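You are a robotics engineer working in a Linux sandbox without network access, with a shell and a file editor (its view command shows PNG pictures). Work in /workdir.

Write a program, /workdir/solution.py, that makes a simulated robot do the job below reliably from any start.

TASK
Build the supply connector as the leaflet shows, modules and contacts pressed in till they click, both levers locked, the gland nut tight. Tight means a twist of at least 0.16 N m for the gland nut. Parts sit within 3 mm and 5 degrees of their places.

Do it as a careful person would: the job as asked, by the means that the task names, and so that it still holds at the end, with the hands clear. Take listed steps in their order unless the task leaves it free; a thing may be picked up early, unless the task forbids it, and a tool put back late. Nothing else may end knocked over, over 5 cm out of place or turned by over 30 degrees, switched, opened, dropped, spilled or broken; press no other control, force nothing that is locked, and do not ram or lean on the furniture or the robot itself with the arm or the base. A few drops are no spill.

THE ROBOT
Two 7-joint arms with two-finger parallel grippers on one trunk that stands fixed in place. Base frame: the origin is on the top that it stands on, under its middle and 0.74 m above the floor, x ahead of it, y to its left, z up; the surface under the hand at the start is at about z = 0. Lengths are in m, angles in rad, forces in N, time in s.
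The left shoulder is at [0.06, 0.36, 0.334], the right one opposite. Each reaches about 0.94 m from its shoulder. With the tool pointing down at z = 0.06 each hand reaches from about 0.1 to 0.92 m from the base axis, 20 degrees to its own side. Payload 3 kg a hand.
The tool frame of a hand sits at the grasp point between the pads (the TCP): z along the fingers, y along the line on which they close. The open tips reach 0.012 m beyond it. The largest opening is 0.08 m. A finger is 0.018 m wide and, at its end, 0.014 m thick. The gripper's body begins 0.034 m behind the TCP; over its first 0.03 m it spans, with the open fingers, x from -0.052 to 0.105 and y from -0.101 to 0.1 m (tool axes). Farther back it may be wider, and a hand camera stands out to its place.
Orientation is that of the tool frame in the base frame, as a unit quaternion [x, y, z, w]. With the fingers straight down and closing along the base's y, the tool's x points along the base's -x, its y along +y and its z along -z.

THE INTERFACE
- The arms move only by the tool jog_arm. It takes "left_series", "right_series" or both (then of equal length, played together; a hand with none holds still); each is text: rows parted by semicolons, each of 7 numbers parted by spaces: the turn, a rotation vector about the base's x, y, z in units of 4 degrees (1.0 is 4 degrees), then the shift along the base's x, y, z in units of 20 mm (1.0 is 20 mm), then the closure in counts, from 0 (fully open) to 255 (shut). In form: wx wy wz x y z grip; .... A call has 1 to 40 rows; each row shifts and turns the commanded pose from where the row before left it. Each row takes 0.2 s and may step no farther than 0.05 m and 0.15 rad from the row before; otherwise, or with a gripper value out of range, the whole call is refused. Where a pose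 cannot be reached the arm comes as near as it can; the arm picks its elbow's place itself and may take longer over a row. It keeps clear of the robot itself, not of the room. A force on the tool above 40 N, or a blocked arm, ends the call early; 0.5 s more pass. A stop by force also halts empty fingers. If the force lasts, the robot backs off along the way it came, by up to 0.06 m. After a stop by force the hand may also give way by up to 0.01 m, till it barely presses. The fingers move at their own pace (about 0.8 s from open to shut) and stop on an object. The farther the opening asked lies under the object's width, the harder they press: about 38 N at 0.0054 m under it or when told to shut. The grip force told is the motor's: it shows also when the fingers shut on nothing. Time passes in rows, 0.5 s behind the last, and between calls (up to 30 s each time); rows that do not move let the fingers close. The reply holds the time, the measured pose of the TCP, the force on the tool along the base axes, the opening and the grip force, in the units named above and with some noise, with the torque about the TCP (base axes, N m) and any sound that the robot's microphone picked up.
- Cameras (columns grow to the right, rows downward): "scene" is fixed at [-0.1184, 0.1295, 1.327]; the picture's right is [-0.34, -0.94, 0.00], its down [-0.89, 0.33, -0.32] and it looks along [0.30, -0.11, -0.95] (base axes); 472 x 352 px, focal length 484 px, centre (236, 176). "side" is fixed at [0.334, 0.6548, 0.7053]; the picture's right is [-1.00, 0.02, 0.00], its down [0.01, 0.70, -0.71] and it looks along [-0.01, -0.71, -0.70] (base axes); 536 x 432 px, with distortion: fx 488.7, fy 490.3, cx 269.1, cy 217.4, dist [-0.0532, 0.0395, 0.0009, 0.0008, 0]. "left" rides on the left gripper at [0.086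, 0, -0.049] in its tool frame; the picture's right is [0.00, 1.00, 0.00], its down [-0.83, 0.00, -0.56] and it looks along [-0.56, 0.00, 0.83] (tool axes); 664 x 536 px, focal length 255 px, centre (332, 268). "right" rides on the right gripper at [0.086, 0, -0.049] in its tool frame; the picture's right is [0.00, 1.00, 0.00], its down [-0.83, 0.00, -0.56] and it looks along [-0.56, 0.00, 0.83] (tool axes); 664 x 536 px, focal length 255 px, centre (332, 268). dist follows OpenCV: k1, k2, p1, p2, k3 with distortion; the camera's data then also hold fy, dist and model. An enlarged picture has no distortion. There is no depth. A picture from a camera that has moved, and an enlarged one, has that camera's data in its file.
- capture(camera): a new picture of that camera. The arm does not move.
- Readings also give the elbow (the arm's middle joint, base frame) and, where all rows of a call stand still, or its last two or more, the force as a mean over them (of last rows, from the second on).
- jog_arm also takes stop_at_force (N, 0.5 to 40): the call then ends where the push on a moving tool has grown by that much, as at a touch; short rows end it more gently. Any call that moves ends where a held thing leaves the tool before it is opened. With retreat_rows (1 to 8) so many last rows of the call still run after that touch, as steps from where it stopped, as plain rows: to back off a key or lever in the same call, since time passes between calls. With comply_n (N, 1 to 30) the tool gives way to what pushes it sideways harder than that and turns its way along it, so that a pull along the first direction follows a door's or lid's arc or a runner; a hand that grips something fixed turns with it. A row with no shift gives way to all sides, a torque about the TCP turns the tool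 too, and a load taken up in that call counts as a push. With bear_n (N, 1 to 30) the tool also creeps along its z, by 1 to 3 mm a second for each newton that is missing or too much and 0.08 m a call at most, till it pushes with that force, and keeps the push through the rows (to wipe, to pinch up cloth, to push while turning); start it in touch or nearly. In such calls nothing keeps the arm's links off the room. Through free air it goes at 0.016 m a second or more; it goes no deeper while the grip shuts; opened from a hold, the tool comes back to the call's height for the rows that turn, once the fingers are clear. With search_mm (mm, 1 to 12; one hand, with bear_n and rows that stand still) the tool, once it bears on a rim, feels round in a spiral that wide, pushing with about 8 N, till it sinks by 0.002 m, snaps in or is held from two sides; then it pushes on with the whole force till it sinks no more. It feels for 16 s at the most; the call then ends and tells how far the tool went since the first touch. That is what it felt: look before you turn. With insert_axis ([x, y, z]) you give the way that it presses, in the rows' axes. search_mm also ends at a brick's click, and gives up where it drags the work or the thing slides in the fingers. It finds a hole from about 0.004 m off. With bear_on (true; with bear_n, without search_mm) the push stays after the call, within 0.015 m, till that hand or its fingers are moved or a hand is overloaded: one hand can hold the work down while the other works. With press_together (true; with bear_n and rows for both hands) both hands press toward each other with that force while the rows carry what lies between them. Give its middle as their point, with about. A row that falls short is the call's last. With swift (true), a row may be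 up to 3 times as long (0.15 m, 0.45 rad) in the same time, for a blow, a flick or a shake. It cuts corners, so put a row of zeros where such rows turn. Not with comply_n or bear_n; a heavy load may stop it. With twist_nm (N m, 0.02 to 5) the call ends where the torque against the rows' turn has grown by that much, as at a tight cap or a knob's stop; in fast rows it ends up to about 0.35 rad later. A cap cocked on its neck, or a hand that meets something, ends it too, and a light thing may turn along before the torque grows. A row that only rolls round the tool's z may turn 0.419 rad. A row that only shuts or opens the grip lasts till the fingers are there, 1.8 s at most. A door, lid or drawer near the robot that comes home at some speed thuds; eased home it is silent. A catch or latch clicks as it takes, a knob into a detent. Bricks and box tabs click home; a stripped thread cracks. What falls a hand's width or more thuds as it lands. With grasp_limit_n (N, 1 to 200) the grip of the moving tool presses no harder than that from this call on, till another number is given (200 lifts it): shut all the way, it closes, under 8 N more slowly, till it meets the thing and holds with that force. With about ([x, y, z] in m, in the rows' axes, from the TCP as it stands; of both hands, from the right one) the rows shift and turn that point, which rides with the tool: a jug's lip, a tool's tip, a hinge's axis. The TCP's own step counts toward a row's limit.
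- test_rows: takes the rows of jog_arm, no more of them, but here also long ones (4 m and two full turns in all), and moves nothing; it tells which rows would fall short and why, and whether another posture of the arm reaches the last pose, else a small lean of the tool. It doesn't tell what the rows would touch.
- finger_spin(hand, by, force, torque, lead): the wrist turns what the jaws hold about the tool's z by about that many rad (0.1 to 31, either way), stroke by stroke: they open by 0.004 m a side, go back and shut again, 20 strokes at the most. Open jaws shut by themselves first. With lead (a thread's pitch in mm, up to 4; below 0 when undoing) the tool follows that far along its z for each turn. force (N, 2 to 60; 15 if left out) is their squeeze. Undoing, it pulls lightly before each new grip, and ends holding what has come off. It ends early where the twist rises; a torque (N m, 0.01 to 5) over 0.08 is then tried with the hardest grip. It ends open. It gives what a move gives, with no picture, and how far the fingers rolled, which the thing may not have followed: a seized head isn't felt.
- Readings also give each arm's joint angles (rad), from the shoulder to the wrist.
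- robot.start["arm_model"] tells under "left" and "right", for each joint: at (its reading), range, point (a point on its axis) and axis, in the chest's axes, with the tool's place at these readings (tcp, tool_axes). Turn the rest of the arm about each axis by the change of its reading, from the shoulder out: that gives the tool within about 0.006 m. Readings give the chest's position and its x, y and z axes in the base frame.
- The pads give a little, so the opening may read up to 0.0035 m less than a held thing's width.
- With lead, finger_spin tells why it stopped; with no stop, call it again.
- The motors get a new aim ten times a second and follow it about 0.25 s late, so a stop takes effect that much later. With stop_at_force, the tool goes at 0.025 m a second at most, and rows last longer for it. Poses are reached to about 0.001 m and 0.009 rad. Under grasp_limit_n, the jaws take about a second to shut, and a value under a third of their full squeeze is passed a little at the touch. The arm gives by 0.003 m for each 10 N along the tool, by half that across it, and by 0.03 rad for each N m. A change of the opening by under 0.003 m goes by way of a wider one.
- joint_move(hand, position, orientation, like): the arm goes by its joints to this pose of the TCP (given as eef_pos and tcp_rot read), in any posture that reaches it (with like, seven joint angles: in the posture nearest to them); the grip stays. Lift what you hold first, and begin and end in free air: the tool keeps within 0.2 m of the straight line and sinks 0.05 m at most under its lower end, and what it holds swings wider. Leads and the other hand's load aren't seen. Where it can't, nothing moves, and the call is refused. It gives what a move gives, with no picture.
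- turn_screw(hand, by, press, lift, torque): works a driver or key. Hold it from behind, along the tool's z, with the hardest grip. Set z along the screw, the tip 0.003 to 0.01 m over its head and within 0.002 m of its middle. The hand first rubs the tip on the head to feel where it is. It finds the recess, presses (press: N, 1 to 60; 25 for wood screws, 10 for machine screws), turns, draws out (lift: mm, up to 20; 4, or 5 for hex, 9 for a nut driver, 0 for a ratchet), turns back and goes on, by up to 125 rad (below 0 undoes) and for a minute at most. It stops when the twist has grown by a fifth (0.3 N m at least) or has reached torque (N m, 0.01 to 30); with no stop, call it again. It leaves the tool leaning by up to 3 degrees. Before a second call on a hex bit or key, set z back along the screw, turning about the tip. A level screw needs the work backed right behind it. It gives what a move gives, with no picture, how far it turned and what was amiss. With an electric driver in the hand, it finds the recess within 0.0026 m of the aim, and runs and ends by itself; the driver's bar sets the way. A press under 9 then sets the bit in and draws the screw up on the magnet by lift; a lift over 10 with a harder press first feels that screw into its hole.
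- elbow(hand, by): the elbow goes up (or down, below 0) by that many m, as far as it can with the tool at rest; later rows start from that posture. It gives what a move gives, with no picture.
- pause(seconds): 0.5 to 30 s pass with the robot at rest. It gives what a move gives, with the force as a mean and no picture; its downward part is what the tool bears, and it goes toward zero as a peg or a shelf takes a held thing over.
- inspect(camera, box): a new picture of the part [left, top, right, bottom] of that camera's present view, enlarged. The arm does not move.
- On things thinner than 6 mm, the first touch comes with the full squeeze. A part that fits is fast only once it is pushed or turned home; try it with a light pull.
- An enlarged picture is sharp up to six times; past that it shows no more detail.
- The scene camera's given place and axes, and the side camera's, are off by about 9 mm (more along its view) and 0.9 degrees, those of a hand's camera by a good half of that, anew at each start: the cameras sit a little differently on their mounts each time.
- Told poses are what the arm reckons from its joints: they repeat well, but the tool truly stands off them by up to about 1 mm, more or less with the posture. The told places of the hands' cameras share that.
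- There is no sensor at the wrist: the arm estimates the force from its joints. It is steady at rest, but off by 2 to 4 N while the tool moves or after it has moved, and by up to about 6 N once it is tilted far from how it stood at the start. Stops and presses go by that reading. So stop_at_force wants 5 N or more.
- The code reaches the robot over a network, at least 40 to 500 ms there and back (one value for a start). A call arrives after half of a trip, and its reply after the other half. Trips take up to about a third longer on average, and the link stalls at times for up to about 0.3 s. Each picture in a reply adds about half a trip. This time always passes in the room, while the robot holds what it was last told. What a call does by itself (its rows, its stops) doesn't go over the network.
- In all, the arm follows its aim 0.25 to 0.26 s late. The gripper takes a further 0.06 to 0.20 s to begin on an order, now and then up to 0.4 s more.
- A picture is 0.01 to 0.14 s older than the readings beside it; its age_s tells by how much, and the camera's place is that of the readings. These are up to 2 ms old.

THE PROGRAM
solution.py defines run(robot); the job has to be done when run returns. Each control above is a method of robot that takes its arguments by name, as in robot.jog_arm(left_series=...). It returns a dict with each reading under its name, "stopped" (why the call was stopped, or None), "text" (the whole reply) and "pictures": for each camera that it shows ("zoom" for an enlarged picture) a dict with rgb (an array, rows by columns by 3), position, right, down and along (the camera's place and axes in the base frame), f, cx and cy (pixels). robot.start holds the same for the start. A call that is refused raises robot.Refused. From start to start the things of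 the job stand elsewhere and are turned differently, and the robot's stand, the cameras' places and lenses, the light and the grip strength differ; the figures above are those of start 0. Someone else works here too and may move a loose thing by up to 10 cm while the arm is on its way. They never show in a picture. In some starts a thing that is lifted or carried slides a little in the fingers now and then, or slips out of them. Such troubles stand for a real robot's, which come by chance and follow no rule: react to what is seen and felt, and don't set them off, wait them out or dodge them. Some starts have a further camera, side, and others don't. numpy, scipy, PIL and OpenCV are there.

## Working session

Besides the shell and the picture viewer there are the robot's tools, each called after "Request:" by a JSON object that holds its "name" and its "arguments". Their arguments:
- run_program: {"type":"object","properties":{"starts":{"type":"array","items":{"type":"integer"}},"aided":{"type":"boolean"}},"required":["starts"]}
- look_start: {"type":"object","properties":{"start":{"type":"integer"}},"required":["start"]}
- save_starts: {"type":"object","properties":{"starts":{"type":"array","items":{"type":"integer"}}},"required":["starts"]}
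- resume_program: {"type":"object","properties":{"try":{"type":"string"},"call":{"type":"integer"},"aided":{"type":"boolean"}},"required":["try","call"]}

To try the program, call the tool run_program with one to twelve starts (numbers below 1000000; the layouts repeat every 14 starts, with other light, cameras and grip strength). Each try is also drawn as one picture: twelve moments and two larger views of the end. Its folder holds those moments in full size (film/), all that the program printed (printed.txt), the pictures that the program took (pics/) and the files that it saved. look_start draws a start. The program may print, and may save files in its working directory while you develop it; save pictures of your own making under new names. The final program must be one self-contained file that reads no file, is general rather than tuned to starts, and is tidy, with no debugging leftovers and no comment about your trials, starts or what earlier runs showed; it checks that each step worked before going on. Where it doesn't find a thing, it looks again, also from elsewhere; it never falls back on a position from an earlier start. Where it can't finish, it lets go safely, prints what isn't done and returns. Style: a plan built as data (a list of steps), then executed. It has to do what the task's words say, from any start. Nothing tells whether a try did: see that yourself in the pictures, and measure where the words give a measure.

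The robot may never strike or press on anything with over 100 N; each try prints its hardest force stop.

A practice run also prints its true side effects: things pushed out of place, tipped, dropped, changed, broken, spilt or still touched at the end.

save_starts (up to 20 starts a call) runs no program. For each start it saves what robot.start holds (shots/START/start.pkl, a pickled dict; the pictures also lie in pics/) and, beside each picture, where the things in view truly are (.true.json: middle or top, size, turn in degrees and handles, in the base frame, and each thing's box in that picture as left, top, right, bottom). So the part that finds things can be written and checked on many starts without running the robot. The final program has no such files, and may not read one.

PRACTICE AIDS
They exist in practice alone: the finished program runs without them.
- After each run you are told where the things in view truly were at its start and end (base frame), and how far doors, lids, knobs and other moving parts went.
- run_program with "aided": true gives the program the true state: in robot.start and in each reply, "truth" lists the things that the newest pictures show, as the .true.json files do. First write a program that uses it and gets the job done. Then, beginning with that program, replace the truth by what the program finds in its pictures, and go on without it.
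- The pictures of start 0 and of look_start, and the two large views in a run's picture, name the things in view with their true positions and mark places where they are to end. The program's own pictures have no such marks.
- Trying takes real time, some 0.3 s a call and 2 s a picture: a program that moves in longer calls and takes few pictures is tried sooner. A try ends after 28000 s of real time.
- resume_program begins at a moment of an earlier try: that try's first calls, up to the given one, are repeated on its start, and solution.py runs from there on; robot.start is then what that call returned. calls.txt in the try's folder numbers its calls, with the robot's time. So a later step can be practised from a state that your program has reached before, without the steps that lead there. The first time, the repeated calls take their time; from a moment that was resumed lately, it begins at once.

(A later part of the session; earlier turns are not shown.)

```bash
cd /workdir && cat src/f_cell.py src/h_grasps.py
```

```text
# ---------------------------------------------------- the robot in its cell

WIDEST = 0.08
REST_POSTURE = np.array([0.0, -0.45, 0.0, 1.6, 0.0, 1.0, 0.0])
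PAD_MIDDLE = 3.5 * MM
FINGER_TIP = 12.5 * MM
CLEAR_SIGHT = rot(Y, -16 * DEG) @ Z     # from the camera through the part of its picture that the fingers leave free


@dataclass
class Thing:
    name: str
    kind: str
    pose: Pose
    fitted: bool = False
    width: float = 0.0      # between the fingers, as it was last taken
    squash: float = 1.0     # the share of its width that the fingers leave a soft thing

    @property
    def shape(self):
        shape = SHAPES.get(self.name, SHAPES[self.kind])
        return shape.narrowed(self.squash) if self.squash < 1 else shape

    @property
    def middle(self):
        return self.pose(self.shape.middle)

    def solids(self):
        return self.shape.solids.placed(self.pose)


def finger_solids(opening):
    half = opening / 2 / MM
    solids = block(21, 101, (-130, -34))
    for side in (-1, 1):
        solids += block(9.5, sorted((side * (half + 0.3), side * (half + 15.5))), (-8, 13))
        solids += block(11, sorted((side * (half + 4), side * (half + 26))), (-34, -6))
    return solids


class Cell:
    """The robot, what it has last been told, and what is known of the things around it."""

    def __init__(self, robot):
        self.robot, self.now, self.tools, self.clicks = robot, {}, {}, 0
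        self.note(robot.start)
        self.things = {}
        self.last_seen = None       # where the part that was lost last has been
        self.searching = True
        self.tries = 0      # how often the present step has failed
        self.mounts = {hand: Pose() for hand in HANDS}
        self.aims = {hand: self.tool(hand) for hand in HANDS}
        self.openings = {hand: WIDEST for hand in HANDS}
        self.loads = {hand: None for hand in HANDS}     # a thing and its pose in the tool's axes

    # readings

    def note(self, reply):
        self.now = {**self.now, "stopped": None, "text": "", **reply}
        self.clicks += sum("heard" in line and ("snap" in line or "click" in line) for line in self.now["text"].splitlines())
        for hand in HANDS:
            if f"{hand}_eef_pos" in reply:
                self.tools[hand] = Pose(reply[f"{hand}_eef_pos"], Rotation.from_quat(reply[f"{hand}_tcp_rot"]).as_matrix())
        return self.now

    def ask(self, control, **arguments):
        return self.note(getattr(self.robot, control)(**arguments))

    def tool(self, hand):
        return self.tools[hand]

    def joints(self, hand):
        return np.array(self.now[f"{hand}_joint angles"])

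    def opening(self, hand):
        return self.now[f"{hand}_opening"]

    def force(self, hand):
        return np.array(self.now[f"{hand}_contact_force"])

    # what is where

    @property
    def housing(self):
        return self.things["housing"].pose

    def set_housing(self, pose):
        self.things["housing"] = Thing("housing", "housing", pose, True)
        self.things.update({name: Thing(name, "lever", pose * lever_pose(name, 0), True) for name in LEVERS})

    def solids(self, without=()):
        """The things on the bench, but for some and those in the hands."""
        skipped = [*without, *(load[0] for load in self.loads.values() if load)]
        return Solids(item for thing in self.things.values() if not any(thing is other for other in skipped)
                      for item in thing.solids().items)

    def lose(self, thing, why):
        """Gives up what was known of a part's place."""
        for hand, load in self.loads.items():
            if load and load[0] is thing:
                thing.pose, self.loads[hand] = self.tool(hand) * load[1], None
        self.last_seen = thing.middle
        del self.things[thing.name]
        raise Lost(f"the {thing.name} {why}")

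    def mind_load(self, hand, stopped):
        if self.loads[hand] and stopped:
            self.ask("pause", seconds=0.8)
        if self.loads[hand] and self.opening(hand) < 4 * MM:
            self.lose(self.loads[hand][0], "slipped out of the fingers")

    def room(self):
        """The bench top, the limits of the work place, and room for whatever has not been seen yet."""
        solids = block(2000, 2000, (-500, 0))
        if "housing" in self.things:
            limits = block((520, 1500), 2000, (0, 2000)) + block(2000, (-1500, -585), (0, 2000))
            solids += limits.placed(self.housing)
        if "leaflet" not in self.things:
            solids += block((450, 1000), 1000, (0, 270))
        if self.searching:
            solids += block((-100, 1000), 1000, (0, 90))
        return solids

    def space(self, hand, without=(), other_at_rest=False):
        other = HANDS[1 - HANDS.index(hand)]
        other_arm = arm_spheres(link_frames(other, REST_POSTURE if other_at_rest else self.joints(other)))
        load = None
        if self.loads[hand]:
            thing, held = self.loads[hand]
            load = np.c_[held(thing.shape.skin), np.zeros(len(thing.shape.skin))]
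        return Space(hand, self.room() + self.solids(without), other_arm, max(self.opening(hand), 0), load)

    # moves

    def jog(self, hand, poses, speed=0.12, opening=None, rest=0, **options):
        """Straight moves through some poses; returns why the robot stopped short, if it did."""
        if opening is not None:
            self.openings[hand] = opening
        grip = round(255 * (1 - np.clip(self.openings[hand] / WIDEST, 0, 1)))
        path = [self.aims[hand], *stages([self.aims[hand], *poses], 0.2 * speed, min(0.14, 2 * speed))]
        path += path[-1:] * rest
        rows = [" ".join(f"{number:.5f}" for number in (*turn_of(b.R @ a.R.T) / (4 * DEG), *(b.p - a.p) / 0.02))
                + f" {grip}" for a, b in zip(path, path[1:])]
        for first in range(0, len(rows), 40):
            reply = self.ask("jog_arm", **{f"{hand}_series": ";".join(rows[first:first + 40])}, **options)
            self.aims[hand] = path[min(first + 40, len(rows))]
            stopped = reply["stopped"] or ("out of reach" in reply["text"] and "out of reach")
            if stopped or "bear_n" in options:
                self.aims[hand] = self.tool(hand)
            self.mind_load(hand, stopped)
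            if stopped:
                return stopped
        return None

    def settle(self, hand, pose, speed=0.08, within=0.5 * MM):
        """Goes to a pose in free air and takes out what friction in the joints leaves of the way."""
        aim = pose
        for _ in range(3):
            stopped = self.jog(hand, [aim], speed, rest=3)
            if stopped:
                raise Trouble(f"the {hand} hand was stopped: {stopped}")
            miss = pose.p - self.tool(hand).p
            if np.linalg.norm(miss[:2]) < within:
                return
            aim = aim.shifted(0.5 * miss)

    def set_fingers(self, hand, opening, **options):
        self.jog(hand, [], opening=opening, rest=1, **options)
        return self.opening(hand)

    def go(self, hand, goals):
        """Takes an arm by its joints to one of some postures (the best first), low and clear of everything."""
        space = self.space(hand)
        for headroom, tries in ((0.06, 30), (0.15, 60), (0.35, 250)):
            path = find_path(space, self.joints(hand), goals[:4], headroom, tries)
            if path:
                break
        else:
            raise Trouble(f"no free way for the {hand} arm")
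        for a, b in zip([self.joints(hand), *path], path):
            for q in gentle_legs(hand, a, b):
                self.swing(hand, q)

    def swing(self, hand, q, splits=3):
        """One joint move; where the robot finds no way for it, two shorter ones."""
        pose = Pose(*tool_frames(hand, q))
        try:
            self.ask("joint_move", hand=hand, position=pose.p.tolist(), like=q.tolist(),
                     orientation=Rotation.from_matrix(pose.R).as_quat().tolist())
        except self.robot.Refused as refusal:
            if not splits:
                raise Trouble(f"the {hand} arm cannot go there: {refusal}") from None
            self.swing(hand, (self.joints(hand) + q) / 2, splits - 1)
            self.swing(hand, q, splits - 1)
            return
        stopped = self.now["stopped"]
        self.aims[hand] = self.tool(hand) if stopped else pose
        self.mind_load(hand, stopped)
        if stopped:
            raise Trouble(f"the {hand} arm was stopped: {stopped}")

    def rest(self, hand):
        if travel(self.joints(hand), REST_POSTURE) > 0.3:
            self.go(hand, REST_POSTURE[None])

    def take_turn(self, hand):
        """Gets the other arm out of the way."""
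        self.rest(HANDS[1 - HANDS.index(hand)])

    def ranked(self, hand, q, slack, start=None):
        """Postures and their costs, the handiest first."""
        cost = travel(q, self.joints(hand) if start is None else start) + 2 * (1 - slack / ROOMY) ** 2
        return q[np.argsort(cost)], np.sort(cost)

    # pictures

    def blinds(self, hand):
        """The parts of the robot that may stand in a camera's way."""
        blinds = finger_solids(self.opening(hand)).placed(self.tool(hand)) + FEET + STAND
        for side in HANDS:
            centres = arm_spheres(link_frames(side, self.joints(side)))
            blinds += Solids((Pose(centre), np.full(3, radius), True)
                             for centre, radius, link in zip(centres, LINK_RADII, LINK_OF) if link < 5 or side != hand)
        return blinds

    def lens(self, hand):
        """The whole view of a hand's camera as it stands, to reckon with; its picture is not a new one."""
        camera = self.tool(hand) * CAMERA
        place = dict(zip(("right", "down", "along"), camera.R.T), position=camera.p)
        return View({**self.robot.start["pictures"][hand], **place}, self.mounts[hand], self.blinds(hand))

    def look(self, hand, points=None):
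        """A new picture from a hand's camera, enlarged so that some points fill it."""
        lens = self.lens(hand)
        if points is None:
            picture = self.ask("capture", camera=hand)["pictures"][hand]
        else:
            pixels = np.clip(lens.project(np.reshape(points, (-1, 3))), 0, lens.size)
            half = lens.size / 2 * np.clip((np.ptp(pixels, axis=0) / lens.size).max(), 1 / 6, 1)
            middle = np.clip((pixels.min(0) + pixels.max(0)) / 2, half, lens.size - half)
            box = [int(round(side)) for side in (*(middle - half), *(middle + half))]
            picture = self.ask("inspect", camera=hand, box=box)["pictures"]["zoom"]
        view = View(picture, self.mounts[hand], lens.blinds)
        self.tools[hand] = view.told * CAMERA.inv()
        return view

    def go_and_see(self, hand, point, eyes, yaws=np.arange(-120, 121, 40) * DEG):
        """Puts a camera at the handiest of some places, looking past the fingers at a point."""
        self.take_turn(hand)
        space, best = self.space(hand), None
        screens = self.solids() + FEET + STAND
        for eye in eyes:
            if screens.hide((point + unit(eye - point) * 0.035)[None], eye)[0]:
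                continue
            for yaw in yaws:
                sight = pointing_down(yaw) @ CLEAR_SIGHT
                R = turn(unit(np.cross(sight, point - eye)) * angle_between(sight, point - eye)) @ pointing_down(yaw)
                tool = Pose(eye - R @ CAMERA.p, R)
                if space.tool_slack(tool.p, tool.R) > 0.012:
                    q, cost = self.ranked(hand, *space.postures_along([tool]))
                    if len(q) and (best is None or cost[0] < best[0]):
                        best = cost[0], q
        if best is None:
            raise Trouble(f"the {hand} camera cannot get there")
        self.go(hand, best[1])


def eyes_round(point, distance, bearings, slants):
    """Places at a distance from a point, at some bearings and slanting from the vertical (in degrees)."""
    return [point + rot(Z, bearing * DEG) @ rot(Y, slant * DEG) @ Z * distance for bearing in bearings for slant in slants]


# ------------------------------------------------------------------ grasps

HOVER = 0.055
LEANS = np.radians([0, 15, 30, 40, 50, 60, 75, 90, 105, 120, 135, 150, 165, 180])
PLAYS = np.array([16, 10, 6]) * MM      # by how much the fingers open wider than a part that they take
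LETTING_GO = 5 * MM
# For each kind: closing line, width, and places for the middle of the pads (mm, part's axes), each with a cost.
GRIPS = {
    "frame": [(X, 38.6, [(0, y, z, abs(y) / 30 + cost) for y in range(-56, 57, 14) for z, cost in ((20, 0), (22, 1), (9, 2))])],
    "module": [(X, 30, [(0, y, z, abs(y) / 5 + abs(z - 27) / 6) for z in (10, 20, 27, 32) for y in (-5.5, 0, 5.5)]),
               (Y, 18, [(x, 0, z, 2 + abs(x) / 6) for z in (10, 20, 30) for x in (-6, 0, 6)])],
    "contact": [(X, 11, [(0, y, z, y * y / 16 + abs(z - 28) / 6) for z in (24, 28, 32) for y in (0, -4, 4, -6, 6, -8, 8)])],
    "gasket": [(X, 57.2, [(0, y, z, abs(y) / 40 + abs(z - 9.5)) for y in range(-60, 61, 10) for z in (9.5, 10.5)])],
    "hood": [(X, 55.4, [(0, y, 52, abs(y) / 10) for y in range(-36, 37, 12)])],
    "plug": [(X, 18.8, [(0, y, z, abs(y) / 2.5 + abs(z - 23) / 6) for z in (12, 18, 23) for y in (-5, 0, 5)])],
    "nut": [(X, 34, [(0, y, z, abs(y) / 2 + abs(z - 11.5) / 3) for z in (8, 11.5, 14) for y in (-5, 0, 5)]),
            (Y, 39.3, [(0, 0, 9, 4)])],
}


@dataclass
class Grasp:
    tool: Pose          # in the part's axes
    width: float
    cost: float


@dataclass
class Goals:
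    """Poses that a part may be brought to, each with a surcharge, and the height from which it comes down to them."""
    poses: list
    surcharges: np.ndarray
    approach: float


@dataclass
class Pick:
    """How a hand takes a part."""
    hand: str
    grasp: Grasp
    pose: Pose          # the part's, among those in which it looks the same
    opening: float
    postures: np.ndarray


@cache
def grasps(kind):
    """The grasps in which the hand's body keeps off the part, the cheapest first."""
    found = []
    for line, width, spots in GRIPS[kind]:
        for (*spot, cost), lean, closing in product(spots, np.unique([LEANS, -LEANS]), (line, -line)):
            along = rot(line, lean) @ -Z
            tool = Pose(np.array(spot) * MM - along * PAD_MIDDLE, np.c_[np.cross(closing, along), closing, along])
            if (SHAPES[kind].solids.distance(tool(HAND_SPHERES[:, :3])) - HAND_SPHERES[:, 3]).min() > 2 * MM:
                found.append(Grasp(tool, width * MM, cost + 3 * abs(lean)))
    return sorted(found, key=lambda grasp: grasp.cost)


def twins(thing, pose):
    """The poses in which a thing looks the same; a round one has its x level in the first."""
    if thing.shape.symmetry == 0:
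        pose = pose * Pose(R=rot(Z, np.arctan2(-pose.R[2, 0], pose.R[2, 1] + 1e-9)))
    angles = np.linspace(0, 2 * np.pi, thing.shape.symmetry or 24, endpoint=False)
    poses = look_alikes(thing.shape, pose) if thing.kind in ("gasket", "plug") else [pose]
    return [pose * Pose(R=rot(Z, angle)) for pose in poses for angle in angles]


def room_costs(space, options, poses, play):
    """What it costs for want of room to use each grasp (rows) on a part at each of some poses; inf if it can't be."""
    part_p, part_R = np.array([pose.p for pose in poses]), np.array([pose.R for pose in poses])
    p = part_p + np.einsum("kij,nj->nki", part_R, [grasp.tool.p for grasp in options])
    R = part_R @ np.array([grasp.tool.R for grasp in options])[:, None]
    widths = np.array([grasp.width for grasp in options])[:, None]
    slack = np.full(p.shape[:2], -1.0)
    for width in np.unique(widths):
        rows = (widths == width) & (R[..., 2, 2] < -0.4) & (np.abs(R[..., 2, 1]) < 0.4)
        for lift in (0, 0.4 * HOVER):
            if rows.any():
                there = space.tool_slack(p[rows] + Z * lift, R[rows], min(width + play, WIDEST))
                slack[rows] = np.minimum(slack[rows], there) if lift else there
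                rows = rows & (slack > 0)
    return np.where(slack > 0, MM / (np.abs(slack) + MM) + 4 * np.abs(R[..., 2, 1]), np.inf)


def handiest(cell, space, tools, costs, approach, start=None):
    """Cost and number of the best of some tool poses that an arm can come down to, and its postures above it."""
    best = np.inf, None, None
    for k in np.argsort(costs)[:24]:
        if costs[k] < best[0] - 0.5:
            q, cost = cell.ranked(space.hand, *space.postures_along([tools[k], tools[k].shifted(Z * approach)]), start)
            if len(q) and costs[k] + 0.5 * cost[0] < best[0]:
                best = costs[k] + 0.5 * cost[0], k, q
    return best


def plan_pick(cell, thing, goals):
    """The handiest way to take a thing so that it can be brought to one of some goals; None if there is none."""
    starts, random = twins(thing, thing.pose), np.random.default_rng(cell.tries)
    spaces = {hand: cell.space(hand, [thing], other_at_rest=True) for hand in HANDS}
    whims = dict(zip(HANDS, random.uniform(0, max(cell.tries - 1, 0), 2)))
    best_cost, best, options = np.inf, None, grasps(thing.kind)
    for first in range(0, len(options), 40):
        batch = [grasp for grasp in options[first:first + 40] if grasp.cost < best_cost - 1.5]
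        if not batch:
            break
        taking = np.stack([room_costs(spaces["left"], batch, starts, play) + 0.7 * k for k, play in enumerate(PLAYS)], 2)
        usable = np.flatnonzero(np.isfinite(taking).any((1, 2)))
        if not len(usable):
            continue
        batch, taking = [batch[n] for n in usable], taking[usable]
        leaving = room_costs(spaces["left"], batch, goals.poses, LETTING_GO) + goals.surcharges
        own = [grasp.cost for grasp in batch] + random.uniform(0, max(cell.tries - 1, 0), len(batch))
        least = own + taking.min((1, 2)) + leaving.min(1)
        for n, hand in product(np.argsort(least)[:12], HANDS):
            if least[n] + whims[hand] < best_cost - 1.5:
                grasp, space = batch[n], spaces[hand]
                cost, k, q = handiest(cell, space, [pose * grasp.tool for pose in starts], taking[n].min(1), HOVER, REST_POSTURE)
                if cost < np.inf:
                    tools = [pose * grasp.tool for pose in goals.poses]
                    cost += own[n] + whims[hand] + handiest(cell, space, tools, leaving[n], goals.approach, q[0])[0]
                if cost < best_cost:
                    opening = min(grasp.width + PLAYS[taking[n, k].argmin()], WIDEST)
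                    best_cost, best = cost, Pick(hand, grasp, starts[k], opening, q)
    DEBUG("pick", thing.name, best and (best.hand, show(best.grasp.tool), round(best.opening * 1e3), round(best_cost, 1)))
    return best


def plan_delivery(cell, hand, goals):
    """The number of the best goal for the part as it sits in the fingers, and the postures above it; or Nones."""
    thing, held = cell.loads[hand]
    space, grasp = cell.space(hand), Grasp(held.inv(), max(cell.opening(hand), thing.width), 0)
    space.load = space.load[:0]
    costs = room_costs(space, [grasp], goals.poses, LETTING_GO)[0] + goals.surcharges
    return handiest(cell, space, [pose * grasp.tool for pose in goals.poses], costs, goals.approach)[1:]


def free_spots(cell, thing, attitude):
    """Goals for putting a thing down in an attitude on open bench."""
    solids = cell.solids([thing]) + FEET + STAND
    places = np.array(list(product(np.arange(0.2, 0.49, 0.02), cell.housing.p[1] + np.arange(-0.44, 0.45, 0.02), [0.004])))
    room = solids.distance(places, 0.2) - thing.shape.radius
    merit = np.minimum(room, 0.06) - 0.04 * np.linalg.norm(places - thing.middle, axis=1)
    poses, surcharges = [], []
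    for _ in range(4):
        k = merit.argmax()
        for yaw, spin in product(np.arange(12) * 30 * DEG, (0, np.pi) if attitude[2, 2] < 0.9 else (0,)):
            pose = resting(thing.shape, rot(Z, yaw) @ attitude @ rot(Z, spin)).shifted(places[k] * [1, 1, 0])
            if solids.distance(pose(thing.shape.skin), 0.02).min() > 8 * MM:
                poses.append(pose)
                surcharges.append(-20 * merit[k] + 1.2)
        merit = merit - 0.05 * (np.linalg.norm(places - places[k], axis=1) < 0.12)
    return Goals(poses or [thing.pose], np.array(surcharges or [0.0]), HOVER)
```

```bash
cd /workdir && cat src/i_skills.py src/z_plan.py
```

```text
# ---------------------------------------------------------------- handling

@dataclass
class Fitting:
    """How a kind of part goes in. Heights count from its seat, in mm."""
    clear: float        # where it is free of everything
    mouth: float        # where it first meets its guide
    guided: float       # where it may be let go at the latest
    force: float        # how hard it is pressed home, in N
    pads: tuple         # for each press with the fingertips, the places (mm) where they may bear
    clicks: bool = False
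    straddle: float = 0.0   # how far the fingers are open for that


FITTINGS = {
    "frame": Fitting(40, 9, 3, 8, ([(0, 41, 16.4)], [(0, -41, 16.4)])),
    "module": Fitting(52, 15, 7, 22, ([(0, 0, 36), (0, 3, 36), (0, -3, 36)],), True),
    "contact": Fitting(45, 16, 7, 25, ([(0, 0, 34), (3, 0, 34), (-3, 0, 34)],), True),
    "gasket": Fitting(80, 13, 7, 8, tuple([(0, side * y, 6) for y in (45, 35, 25)] for side in (1, -1)), straddle=0.049),
    "hood": Fitting(75, 7, 0, 10, ([(0, 45, 66)], [(0, -45, 66)])),
    "plug": Fitting(40, 14, 5, 8, ([(0, 0, 24)],)),
    "nut": Fitting(45, 8, 2, 4, ([(0, 0, 26)],)),
}
DOWN = [0.0, 0.0, -1.0]
SOFT_GRIP, FULL_GRIP = 2, 200      # N


def box_round(thing, margin, pose=None):
    """Corners of a box that holds a thing with a margin."""
    points = (pose or thing.pose)(thing.shape.skin)
    return (points[:, None] + margin * np.r_[np.eye(3), -np.eye(3)]).reshape(-1, 3)


def convincing(cell, thing, fit):
    """Whether enough of a thing's edges show; a contact mirrors its surroundings and shows fewer."""
    return fit.share > (0.3 if thing.kind == "contact" else 0.4) - 0.03 * min(cell.tries, 4) and fit.amount > 8


def look_in_hand(cell, hand):
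    """Measures how the held part sits in the fingers."""
    thing, held = cell.loads[hand]
    if thing.kind == "gasket":
        thing.squash = min((cell.opening(hand) + 1.2 * MM) / thing.width, 1)
    view = cell.look(hand, box_round(thing, 12 * MM, cell.tool(hand) * held))
    tool, others = cell.tool(hand), cell.solids()

    def fitted(shift, angle):
        start = (tool * held).turned(tool.R[:, 1] * angle, tool(Z * PAD_MIDDLE)).shifted(shift)
        slides = freedom(tool.R.T * np.array([[5], [1], [5]]) * MM, [tool.R[:, 1] * 7 * DEG])
        fit = fit_shape([view], thing.shape, start, slides, others, guesses=2)
        return fit_shape([view], thing.shape, fit.pose, any_way(0.7 * MM, 0.7 * DEG), others, guesses=0)

    fit = fitted(0 * Z, 0)
    if fit.share < 0.5:
        slid = max((fitted(-Z * drop * MM, angle * DEG) for drop in (0, 9) for angle in (-26, -13, 0, 13, 26)),
                   key=lambda fit: fit.share)
        fit = slid if slid.share > fit.share + 0.06 else fit
    now = tool.inv() * fit.pose
    DEBUG("held", thing.name, "moved", ((now(thing.shape.middle) - held(thing.shape.middle)) * 1e3).round(1), (turn_of(now.R @ held.R.T) / DEG).round(1), "%.2f %d" % (fit.share, fit.amount))
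    if not convincing(cell, thing, fit):
        raise Trouble(f"the {thing.name} does not sit in the fingers as it should")
    cell.loads[hand] = thing, now


def look_at_host(cell, hand, host):
    """Where a fitted thing stands as a camera sees it from where it is."""
    view = cell.look(hand, box_round(host, 3 * MM))
    return host_in(cell, hand, view, host)


def host_in(cell, hand, view, host):
    others = cell.solids([host])
    if cell.loads[hand]:
        others += cell.loads[hand][0].shape.solids.placed(cell.tool(hand) * cell.loads[hand][1])
    ways = freedom([X * 2.5 * MM, Y * 2.5 * MM, Z * 0.7 * MM], [Z * DEG])
    fit = fit_shape([view], host.shape, host.pose, ways, others, guesses=2)
    DEBUG("host", host.name, show(fit.pose), "moved", ((fit.pose.p - host.pose.p) * 1e3).round(1), "%.2f %d" % (fit.share, fit.amount))
    return fit.pose if fit.share > 0.3 and fit.amount > 8 else host.pose


def rise(cell, hand, height=HOVER):
    """Straight up from where the hand is, as far as the arm reaches."""
    cell.jog(hand, [cell.aims[hand].shifted(Z * height)], 0.07, rest=1)


def let_go(cell, hand):
    thing, held = cell.loads[hand]
    thing.pose, thing.squash, cell.loads[hand] = cell.tool(hand) * held, 1.0, None
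    cell.aims[hand] = cell.tool(hand)
    cell.set_fingers(hand, max(cell.opening(hand), thing.width) + LETTING_GO, grasp_limit_n=FULL_GRIP)
    rise(cell, hand)


def take(cell, thing, pick):
    """Looks at a part from above it, grips it and lifts it."""
    hand, thing.pose, thing.width = pick.hand, pick.pose, pick.grasp.width
    cell.take_turn(hand)
    cell.set_fingers(hand, pick.opening, grasp_limit_n=FULL_GRIP)
    cell.go(hand, pick.postures)
    view = cell.look(hand, box_round(thing, 14 * MM))
    ways = on_the_level(6 * MM, min(10 * DEG, 6 * MM / thing.shape.radius))
    fit = fit_shape([view], thing.shape, thing.pose, ways, cell.solids([thing]), guesses=3)
    DEBUG("loose", thing.name, show(fit.pose), "moved", ((fit.pose.p - thing.pose.p) * 1e3).round(1), "%.2f %d" % (fit.share, fit.amount))
    if not convincing(cell, thing, fit):
        cell.lose(thing, "is not where it was")
    thing.pose = fit.pose if thing.shape.symmetry or fit.pose.R[2, 2] < 0.99 else Pose(fit.pose.p, thing.pose.R)
    if np.linalg.norm(thing.middle - pick.pose(thing.shape.middle)) > 5 * MM:
        raise Trouble(f"the {thing.name} has shifted")
    grip = thing.pose * pick.grasp.tool
    cell.settle(hand, grip.shifted(Z * HOVER * 0.7), within=0.6 * MM)
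    if cell.jog(hand, [grip], 0.025, rest=2, stop_at_force=8) and cell.tool(hand).gap(grip)[0] > 2.5 * MM:
        rise(cell, hand)
        cell.lose(thing, "was in the way of the fingers")
    width = cell.set_fingers(hand, 0, grasp_limit_n=SOFT_GRIP if thing.kind == "gasket" else FULL_GRIP)
    DEBUG("gripped", round(width * 1e3, 1), (cell.tool(hand).p - grip.p) * 1e3)
    if not (0.3 * thing.width if thing.kind == "gasket" else thing.width - 4.5 * MM) < width < thing.width + 2.5 * MM:
        cell.set_fingers(hand, pick.opening, grasp_limit_n=FULL_GRIP)
        rise(cell, hand)
        cell.lose(thing, "was not between the fingers")
    cell.loads[hand] = thing, cell.tool(hand).inv() * thing.pose
    rise(cell, hand)
    look_in_hand(cell, hand)


def deliver(cell, hand, goals):
    """Brings the held part above the handiest of some goals; tells which."""
    number, q = plan_delivery(cell, hand, goals)
    if number is None:
        raise Trouble(f"the {cell.loads[hand][0].name} cannot be brought there as it is held")
    cell.go(hand, q)
    return number


def ways_to_lie(thing):
    """The attitudes in which a part may be put down, the most useful first."""
    if thing.kind == "contact":
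        return [ON_FACE, np.eye(3)]
    return [np.eye(3), *SORTS[thing.kind].tumbles, UPSIDE_DOWN]


def put_down(cell, hand):
    """Sets the held part down on open bench."""
    thing = cell.loads[hand][0]
    for attitude in ways_to_lie(thing):
        goals = free_spots(cell, thing, attitude)
        number, q = plan_delivery(cell, hand, goals)
        if number is not None:
            break
    else:
        raise Trouble(f"there is no place to put the {thing.name} down")
    cell.go(hand, q)
    try:
        look_in_hand(cell, hand)
    except Trouble:
        print(f"Putting the {thing.name} down by feel.")
    home = goals.poses[number] * cell.loads[hand][1].inv()
    cell.jog(hand, [home.shifted(Z * 0.02)], 0.06)
    cell.jog(hand, [home.shifted(-Z * 1.5 * MM)], 0.012, stop_at_force=6)
    let_go(cell, hand)
    thing.pose = goals.poses[number]


def regrip(cell, thing):
    """Moves a part that cannot go straight to its seat onto open bench, turning it upright as far as may be."""
    for attitude in ways_to_lie(thing):
        pick = plan_pick(cell, thing, free_spots(cell, thing, attitude))
        if pick:
            take(cell, thing, pick)
            return put_down(cell, pick.hand)
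    cell.lose(thing, "cannot be gripped where it seems to lie")


# ----------------------------------------------------------------- fitting

def seat_goals(thing, seat):
    fitting = FITTINGS[thing.kind]
    lifts = np.unique(np.linspace(0, fitting.guided, 4)) * MM
    poses = [twin.shifted(Z * lift) for twin in twins(thing, seat) for lift in lifts]
    return Goals(poses, np.resize(lifts, len(poses)) / (4 * MM), fitting.clear * MM)


def line_up(cell, hand, host, seat, height):
    """Brings the held part to a height above its seat, by sight; returns the tool's pose for the seat itself."""
    for round_ in range(4):
        look_in_hand(cell, hand)
        home = look_at_host(cell, hand, host) * seat * cell.loads[hand][1].inv()
        miss = np.linalg.norm((home.p - cell.tool(hand).p)[:2])
        cell.settle(hand, home.shifted(Z * (height + 8 * MM * (round_ == 0))), 0.06)
        if round_ and miss < 1.5 * MM:
            break
    return home


def insert(cell, hand, host, seat, lift):
    """Lowers the held part into its guide, down to a lift above its seat, and presses it home if that is none."""
    thing = cell.loads[hand][0]
    fitting = FITTINGS[thing.kind]
    for _ in range(2):
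        if thing.kind == "gasket":
            line_up(cell, hand, host, seat, 0.045)
        home = line_up(cell, hand, host, seat, (fitting.mouth + 4) * MM)

        def height():
            return cell.tool(hand).p[2] - home.p[2]

        depth = lift + 1.5 * MM if thing.kind == "gasket" else lift or -2 * MM
        cell.jog(hand, [home.shifted(Z * depth)], 0.01, rest=2, stop_at_force=10 if fitting.force > 5 else 6)
        DEBUG("in", ((cell.tool(hand).p - home.p) * 1e3).round(1), cell.force(hand), "lift", lift * 1e3)
        inside = max(lift + 2.5 * MM, 0.5 * fitting.mouth * MM)
        if height() > inside:
            cell.jog(hand, [], rest=4, bear_n=min(fitting.force, 12), search_mm=4, insert_axis=DOWN)
            DEBUG("search", ((cell.tool(hand).p - home.p) * 1e3).round(1), cell.force(hand), cell.now["text"][-300:])
        if height() < inside:
            break
        rise(cell, hand, (fitting.mouth + 14) * MM - height())
    else:
        raise Trouble(f"the {thing.name} does not go in")
    for extra in (0, 5) if fitting.clicks else (0,):
        if not lift and not cell.clicks and thing.kind not in ("gasket", "nut"):
            cell.jog(hand, [], rest=10, bear_n=fitting.force + extra, insert_axis=DOWN)
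            DEBUG("bear", ((cell.tool(hand).p - home.p) * 1e3).round(1), cell.force(hand), cell.clicks)


def excess_height(cell, hand, thing, host, seat):
    """Looks by how much a part stands above its seat."""
    view = cell.look(hand, box_round(thing, 16 * MM))
    thing.pose = host_in(cell, hand, view, host) * seat
    others, fits = cell.solids([thing]), []
    for height in np.arange(0, FITTINGS[thing.kind].mouth + 1, 5) * MM:
        ways = freedom([X * 0.8 * MM, Y * 0.8 * MM, Z * 4 * MM], [Z * DEG])
        fits.append(fit_shape([view], thing.shape, thing.pose.shifted(Z * height), ways, others))
    fit = max(fits, key=lambda fit: fit.share - 8 * abs(fit.pose.p[2] - thing.pose.p[2]))
    DEBUG("seated", thing.name, show(fit.pose), ((fit.pose.p - thing.pose.p) * 1e3).round(1), "%.2f %d" % (fit.share, fit.amount), "clicks", cell.clicks)
    if fit.share < 0.25:
        cell.lose(thing, "is not in its seat")
    return fit.pose.p[2] - thing.pose.p[2]


def reach(cell, tools, costs, opening, without, approach=HOVER):
    """Brings the handier hand above the best of some tool poses; returns the hand and the pose's number."""
    options = []
    for hand in HANDS:
        space = cell.space(hand, without, other_at_rest=True)
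        slack = space.tool_slack(np.array([tool.p for tool in tools]), np.array([tool.R for tool in tools]), opening)
        costs_here = np.where(slack > 0, costs + MM / (np.abs(slack) + MM), np.inf)
        options.append((*handiest(cell, space, tools, costs_here, approach), hand))
    _, number, q, hand = min(options, key=lambda option: option[0])
    if number is None:
        raise Trouble("no hand can get there")
    cell.take_turn(hand)
    cell.set_fingers(hand, opening, grasp_limit_n=FULL_GRIP)
    cell.go(hand, q)
    return hand, number


def press(cell, thing, host, seat):
    """Presses a part home with the fingertips; returns the hand and by how much they found it too high."""
    fitting, heights = FITTINGS[thing.kind], []
    for spots in fitting.pads:
        yaws = np.array([90, 270] if fitting.straddle else [90, 270, 0, 180]) * DEG
        tips = [seat * Pose(np.array(spot) * MM + Z * FINGER_TIP, pointing_down(yaw)) for spot in spots for yaw in yaws]
        costs = np.repeat(np.arange(len(spots)), len(yaws))
        hand, number = reach(cell, [host.pose * tip.shifted(Z * MM) for tip in tips], costs, fitting.straddle, [thing])
        home = look_at_host(cell, hand, host) * tips[number]
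        cell.settle(hand, home.shifted(Z * (fitting.mouth + 5) * MM))
        cell.jog(hand, [home.shifted(-Z * 3 * MM)], 0.012, stop_at_force=6)
        cell.jog(hand, [], rest=12, bear_n=min(fitting.force + 5, 30))
        heights.append(cell.tool(hand).p[2] - home.p[2])
        DEBUG("pressed", np.round(heights[-1] * 1e3, 1), cell.force(hand), cell.clicks)
        rise(cell, hand)
    return hand, max(heights)


def in_guide(thing, seat):
    """Whether a part stands in the mouth of its seat."""
    for twin in twins(thing, thing.pose):
        offset = seat.inv() * twin
        if (np.hypot(*offset.p[:2]) < 3 * MM and offset.p[2] < (FITTINGS[thing.kind].mouth - 2) * MM
                and seat.gap(twin)[1] < 12 * DEG):
            return True
    return False


def put_in(cell, thing, host, seat):
    """Takes a loose part to its seat and lets it go there; returns the hand."""
    for _ in range(3):
        goals = seat_goals(thing, host.pose * seat)
        pick = plan_pick(cell, thing, goals)
        if pick:
            break
        regrip(cell, thing)
    else:
        raise Trouble(f"no grip takes the {thing.name} to its seat")
    take(cell, thing, pick)
    goal = host.pose.inv() * goals.poses[deliver(cell, pick.hand, goals)]
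    cell.clicks, lift = 0, round(goal.p[2] - seat.p[2], 4)
    insert(cell, pick.hand, host, goal.shifted(-Z * lift), lift)
    let_go(cell, pick.hand)
    return pick.hand


def fit_part(cell, name, host_name, seat):
    """Puts a part into its seat on a host, presses it home and checks that it is."""
    if name not in cell.things:
        search(cell, cell.last_seen)
    if name not in cell.things:
        raise Trouble(f"the {name} is nowhere to be seen")
    thing, host = cell.things[name], cell.things[host_name]
    clicks = FITTINGS[thing.kind].clicks
    if not in_guide(thing, host.pose * seat):
        hand = put_in(cell, thing, host, seat)
        excess = excess_height(cell, hand, thing, host, seat)
        thing.fitted = bool(cell.clicks) and excess < 6 * MM if clicks else excess < 2 * MM
    if not thing.fitted:
        thing.pose = host.pose * seat
        hand, felt = press(cell, thing, host, seat)
        seen = excess_height(cell, hand, thing, host, seat)
        thing.fitted = (clicks and cell.clicks and seen < 6 * MM) or (felt + seen) / 2 < (1.2 if clicks else 2.2) * MM
    if not thing.fitted:
        cell.lose(thing, "does not go home")
    thing.pose = host.pose * seat


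# ------------------------------------------------------- levers and the nut

def lever_angle(cell, hand, lever):
    """Looks how far a lever is raised."""
    housing = cell.things["housing"]
    poses = [lever_pose(lever.name, angle) for angle in np.linspace(0, LEVER_TRAVEL, 7)]
    view = cell.look(hand, np.concatenate([box_round(lever, 0.025, housing.pose * pose) for pose in poses]))
    base, others = host_in(cell, hand, view, housing), cell.solids([lever])
    fits = [fit_shape([view], lever.shape, base * pose, freedom([(base * pose).R[:, 0] * 5 * MM, (base * pose).R[:, 1] * MM]), others)
            for pose in poses]
    fit = max(fits, key=Fit.evidence)
    pivot = base * lever_pose(lever.name, 0) * ROLLER.inv()
    _, y, z = pivot.inv()(fit.pose.p) - [0, 0, 0]
    angle = np.arctan2(z, y) - np.arctan2(ROLLER.p[2], ROLLER.p[1])
    DEBUG("lever", lever.name, round(angle / DEG, 1), [round(f.share, 2) for f in fits], int(fit.amount))
    lever.pose = housing.pose * lever_pose(lever.name, np.clip(angle, 0, LEVER_TRAVEL))
    return angle, base


def lever_path(base, name, start, R):
    """Tool poses that keep the pads on a lever's roller from an angle to just past its stop."""
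    return [Pose((base * lever_pose(name, angle)).p - R[:, 2] * PAD_MIDDLE, R)
            for angle in np.linspace(start, LEVER_TRAVEL + 4 * DEG, 14)]


def lock_lever(cell, name):
    """Takes a lever by the ends of its roller and swings it up against the hood."""
    lever, outward = cell.things[name], cell.housing.R @ rot(Z, LEVERS[name]) @ Y
    _, y, z = (cell.housing * lever_pose(name, 0) * ROLLER.inv()).inv()(lever.pose.p)
    start, options = np.arctan2(z, y) - np.arctan2(ROLLER.p[2], ROLLER.p[1]), []
    for hand, lean, side in product(HANDS, np.radians([25, 15, 35, 45, 55]), (1, -1)):
        along, closing = -Z * np.cos(lean) - outward * np.sin(lean), side * np.cross(outward, Z)
        R = np.c_[np.cross(closing, along), closing, along]
        path = lever_path(cell.housing, name, start, R)[:-1]
        path = [path[-1].shifted(-along * 0.04), *path[::-3], path[0].shifted(-along * HOVER)]
        space = cell.space(hand, [lever], other_at_rest=True)
        slack = space.tool_slack(np.array([tool.p for tool in path]), R, WIDEST).min()
        q, cost = cell.ranked(hand, *space.postures_along(path), REST_POSTURE) if slack > 0 else ((), ())
        if len(q):
            options.append((0.5 * cost[0] + 3 * abs(lean - 25 * DEG) + 3 * MM / (slack + MM), len(options), hand, R, q))
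    if not options:
        raise Trouble(f"no hand can get at the {name}")
    _, _, hand, R, q = sorted(options)[max(cell.tries - 1, 0) % len(options)]
    cell.take_turn(hand)
    cell.set_fingers(hand, WIDEST, grasp_limit_n=FULL_GRIP)
    cell.go(hand, q)
    start, base = lever_angle(cell, hand, lever)
    path = lever_path(base, name, np.clip(start, 0, LEVER_TRAVEL) if start > 6 * DEG else 0, R)
    cell.settle(hand, path[0].shifted(-R[:, 2] * 0.035))
    blocked = cell.jog(hand, [path[0]], 0.025, rest=2, stop_at_force=8) and cell.tool(hand).gap(path[0])[0] > 4 * MM
    if not blocked and cell.set_fingers(hand, 0) > 0.055:
        cell.jog(hand, path[1:], 0.025, rest=3, stop_at_force=30)
        DEBUG("swung", ((cell.tool(hand).p - path[-2].p) * 1e3).round(1), cell.force(hand), cell.opening(hand))
    cell.aims[hand] = cell.tool(hand)
    cell.set_fingers(hand, WIDEST)
    cell.jog(hand, [cell.tool(hand).shifted(-R[:, 2] * 0.04)], 0.06, rest=2)
    if lever_angle(cell, hand, lever)[0] < LEVER_TRAVEL - 4 * DEG:
        raise Trouble(f"the {name} is not locked")
    lever.pose = cell.housing * lever_pose(name, LEVER_TRAVEL)


def nut_in(cell, hand, nut, hood):
    """Looks how the nut sits on the hood's thread."""
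    view = cell.look(hand, box_round(nut, 0.03))
    base = host_in(cell, hand, view, hood)
    start = base * hood.pose.inv() * nut.pose
    ways = freedom([X * MM, Y * MM, Z * 5 * MM], [Z * 12 * DEG])
    fit = max((fit_shape([view], nut.shape, start * Pose(R=rot(Z, yaw * DEG)), ways, cell.solids([nut]), guesses=2)
               for yaw in (0, 20, -20)), key=lambda fit: fit.share)
    DEBUG("nut", show(base.inv() * fit.pose), "%.2f" % fit.share)
    if fit.share < 0.3:
        cell.lose(nut, "is not on the thread")
    return fit.pose, (base.inv() * fit.pose).p[2]


def tighten_nut(cell, seat, home, twist):
    """Screws the nut down from its seat on the thread to its home height, until it takes a twist."""
    if "nut" not in cell.things or not cell.things["nut"].fitted:
        fit_part(cell, "nut", "hood", seat)
    nut, hood = cell.things["nut"], cell.things["hood"]
    grip = Pose(Z * (11.5 * MM + PAD_MIDDLE), pointing_down(90 * DEG))
    tools = [twin * grip for twin in twins(nut, nut.pose)]
    hand, number = reach(cell, tools, np.zeros(len(tools)), 0.052, [nut])
    pose, _ = nut_in(cell, hand, nut, hood)
    tool = min((twin * grip for twin in twins(nut, pose)), key=lambda tool: tool.gap(tools[number])[1])
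    cell.settle(hand, tool.shifted(Z * 0.03))
    if cell.jog(hand, [tool], 0.025, rest=2, stop_at_force=8) and cell.tool(hand).gap(tool)[0] > 3 * MM:
        raise Trouble("the fingers do not get round the nut")
    tight = 0
    for _ in range(5):
        reply = cell.ask("finger_spin", hand=hand, by=3.0 if tight else 20.0, force=15, torque=twist, lead=1.5)
        DEBUG("spun", ((cell.tool(hand).p - tool.p) * 1e3).round(1), cell.joints(hand)[6], reply["text"][-400:])
        tight = tight + 1 if "rose to the torque" in reply["text"] else 0
        if tight == 2:
            break
    cell.aims[hand], cell.openings[hand] = cell.tool(hand), max(cell.opening(hand), 0.05)
    rise(cell, hand)
    _, height = nut_in(cell, hand, nut, hood)
    nut.pose = hood.pose * Pose(Z * np.clip(height, home, seat.p[2]))
    if tight < 2 or height > home + 2.2 * MM:
        raise Trouble("the nut is not tight")


# ---------------------------------------------------------------- the plan

@dataclass
class Step:
    title: str
    action: object
    arguments: tuple = ()
    tries: int = 7


def raise_hands(cell):
    for hand in HANDS:
        rise(cell, hand, max(0.36 - cell.tool(hand).p[2], 0))


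def survey(cell):
    search(cell)
    if missing(cell):
        print("Not seen so far:", ", ".join(missing(cell)))


NUT_SEAT = Pose(Z * 72.4 * MM)
PLAN = [
    Step("raising the hands", raise_hands),
    Step("finding the housing", find_housing, tries=2),
    *[Step(f"calibrating the {hand} camera", calibrate, (hand,), 4) for hand in HANDS],
    Step("finding the parts", survey, tries=2),
    Step("the frame in the housing", fit_part, ("frame", "housing", Pose(Z * 40 * MM))),
    *[Step(f"the {name} in the frame", fit_part, (name, "frame", Pose([0, (2.5 - k) * POCKET_PITCH, 3 * MM])))
      for k, name in enumerate(MODULES)],
    *[Step(f"the {name} in the black module", fit_part, (name, "black module", Pose([side * HOLE_OFFSET, 0, 20 * MM])))
      for name, side in zip(SORTS["contact"].names, (1, -1))],
    Step("the gasket on the housing", fit_part, ("gasket", "housing", Pose(Z * 36 * MM))),
    Step("the hood on the housing", fit_part, ("hood", "housing", Pose(Z * 42 * MM))),
    *[Step(f"locking the {name}", lock_lever, (name,), 5) for name in LEVERS],
    Step("the plug in the hood", fit_part, ("plug", "hood", Pose(Z * 66 * MM))),
    Step("the nut on the hood", fit_part, ("nut", "hood", NUT_SEAT)),
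    Step("tightening the nut", tighten_nut, (NUT_SEAT, 68 * MM, 0.3), 4),
]


def recover(cell):
    """After a failed try: lifts the hands clear and puts down what they hold."""
    for hand in HANDS:
        for _ in range(3):
            try:
                if cell.tool(hand).p[2] < 0.19:
                    rise(cell, hand, min(0.19 - cell.tool(hand).p[2], 0.05))
                if cell.loads[hand]:
                    put_down(cell, hand)
                break
            except (Trouble, cell.robot.Refused) as trouble:
                print(f"While clearing the {hand} hand: {trouble}")
        if cell.loads[hand]:
            set_down_blindly(cell, hand)


def set_down_blindly(cell, hand):
    """Lowers the held part until it touches whatever is under it, and lets it go."""
    thing = cell.loads[hand][0]
    try:
        cell.jog(hand, [cell.tool(hand).shifted(-Z * cell.tool(hand).p[2])], 0.025, stop_at_force=6)
        let_go(cell, hand)
        cell.lose(thing, "was set down out of place")
    except Lost as lost:
        print(lost)


def carry_out(cell, step):
    for cell.tries in range(step.tries):
        DEBUG("=====", step.title, cell.tries, checkpoint(cell, step))
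        try:
            step.action(cell, *step.arguments)
            return True
        except (Trouble, cell.robot.Refused) as trouble:
            print(f"Trouble with {step.title}: {trouble}")
            recover(cell)
    return False


def withdraw(cell):
    for hand in HANDS:
        try:
            cell.rest(hand)
        except Trouble as trouble:
            print(f"The {hand} arm stays where it is: {trouble}")


def execute(cell, plan):
    for number, step in enumerate(plan):
        if not carry_out(cell, step):
            print("Not done:", "; ".join(left.title for left in plan[number:]))
            break
    else:
        print("The connector is built.")
    withdraw(cell)


def run(robot):
    execute(Cell(robot), PLAN)
```

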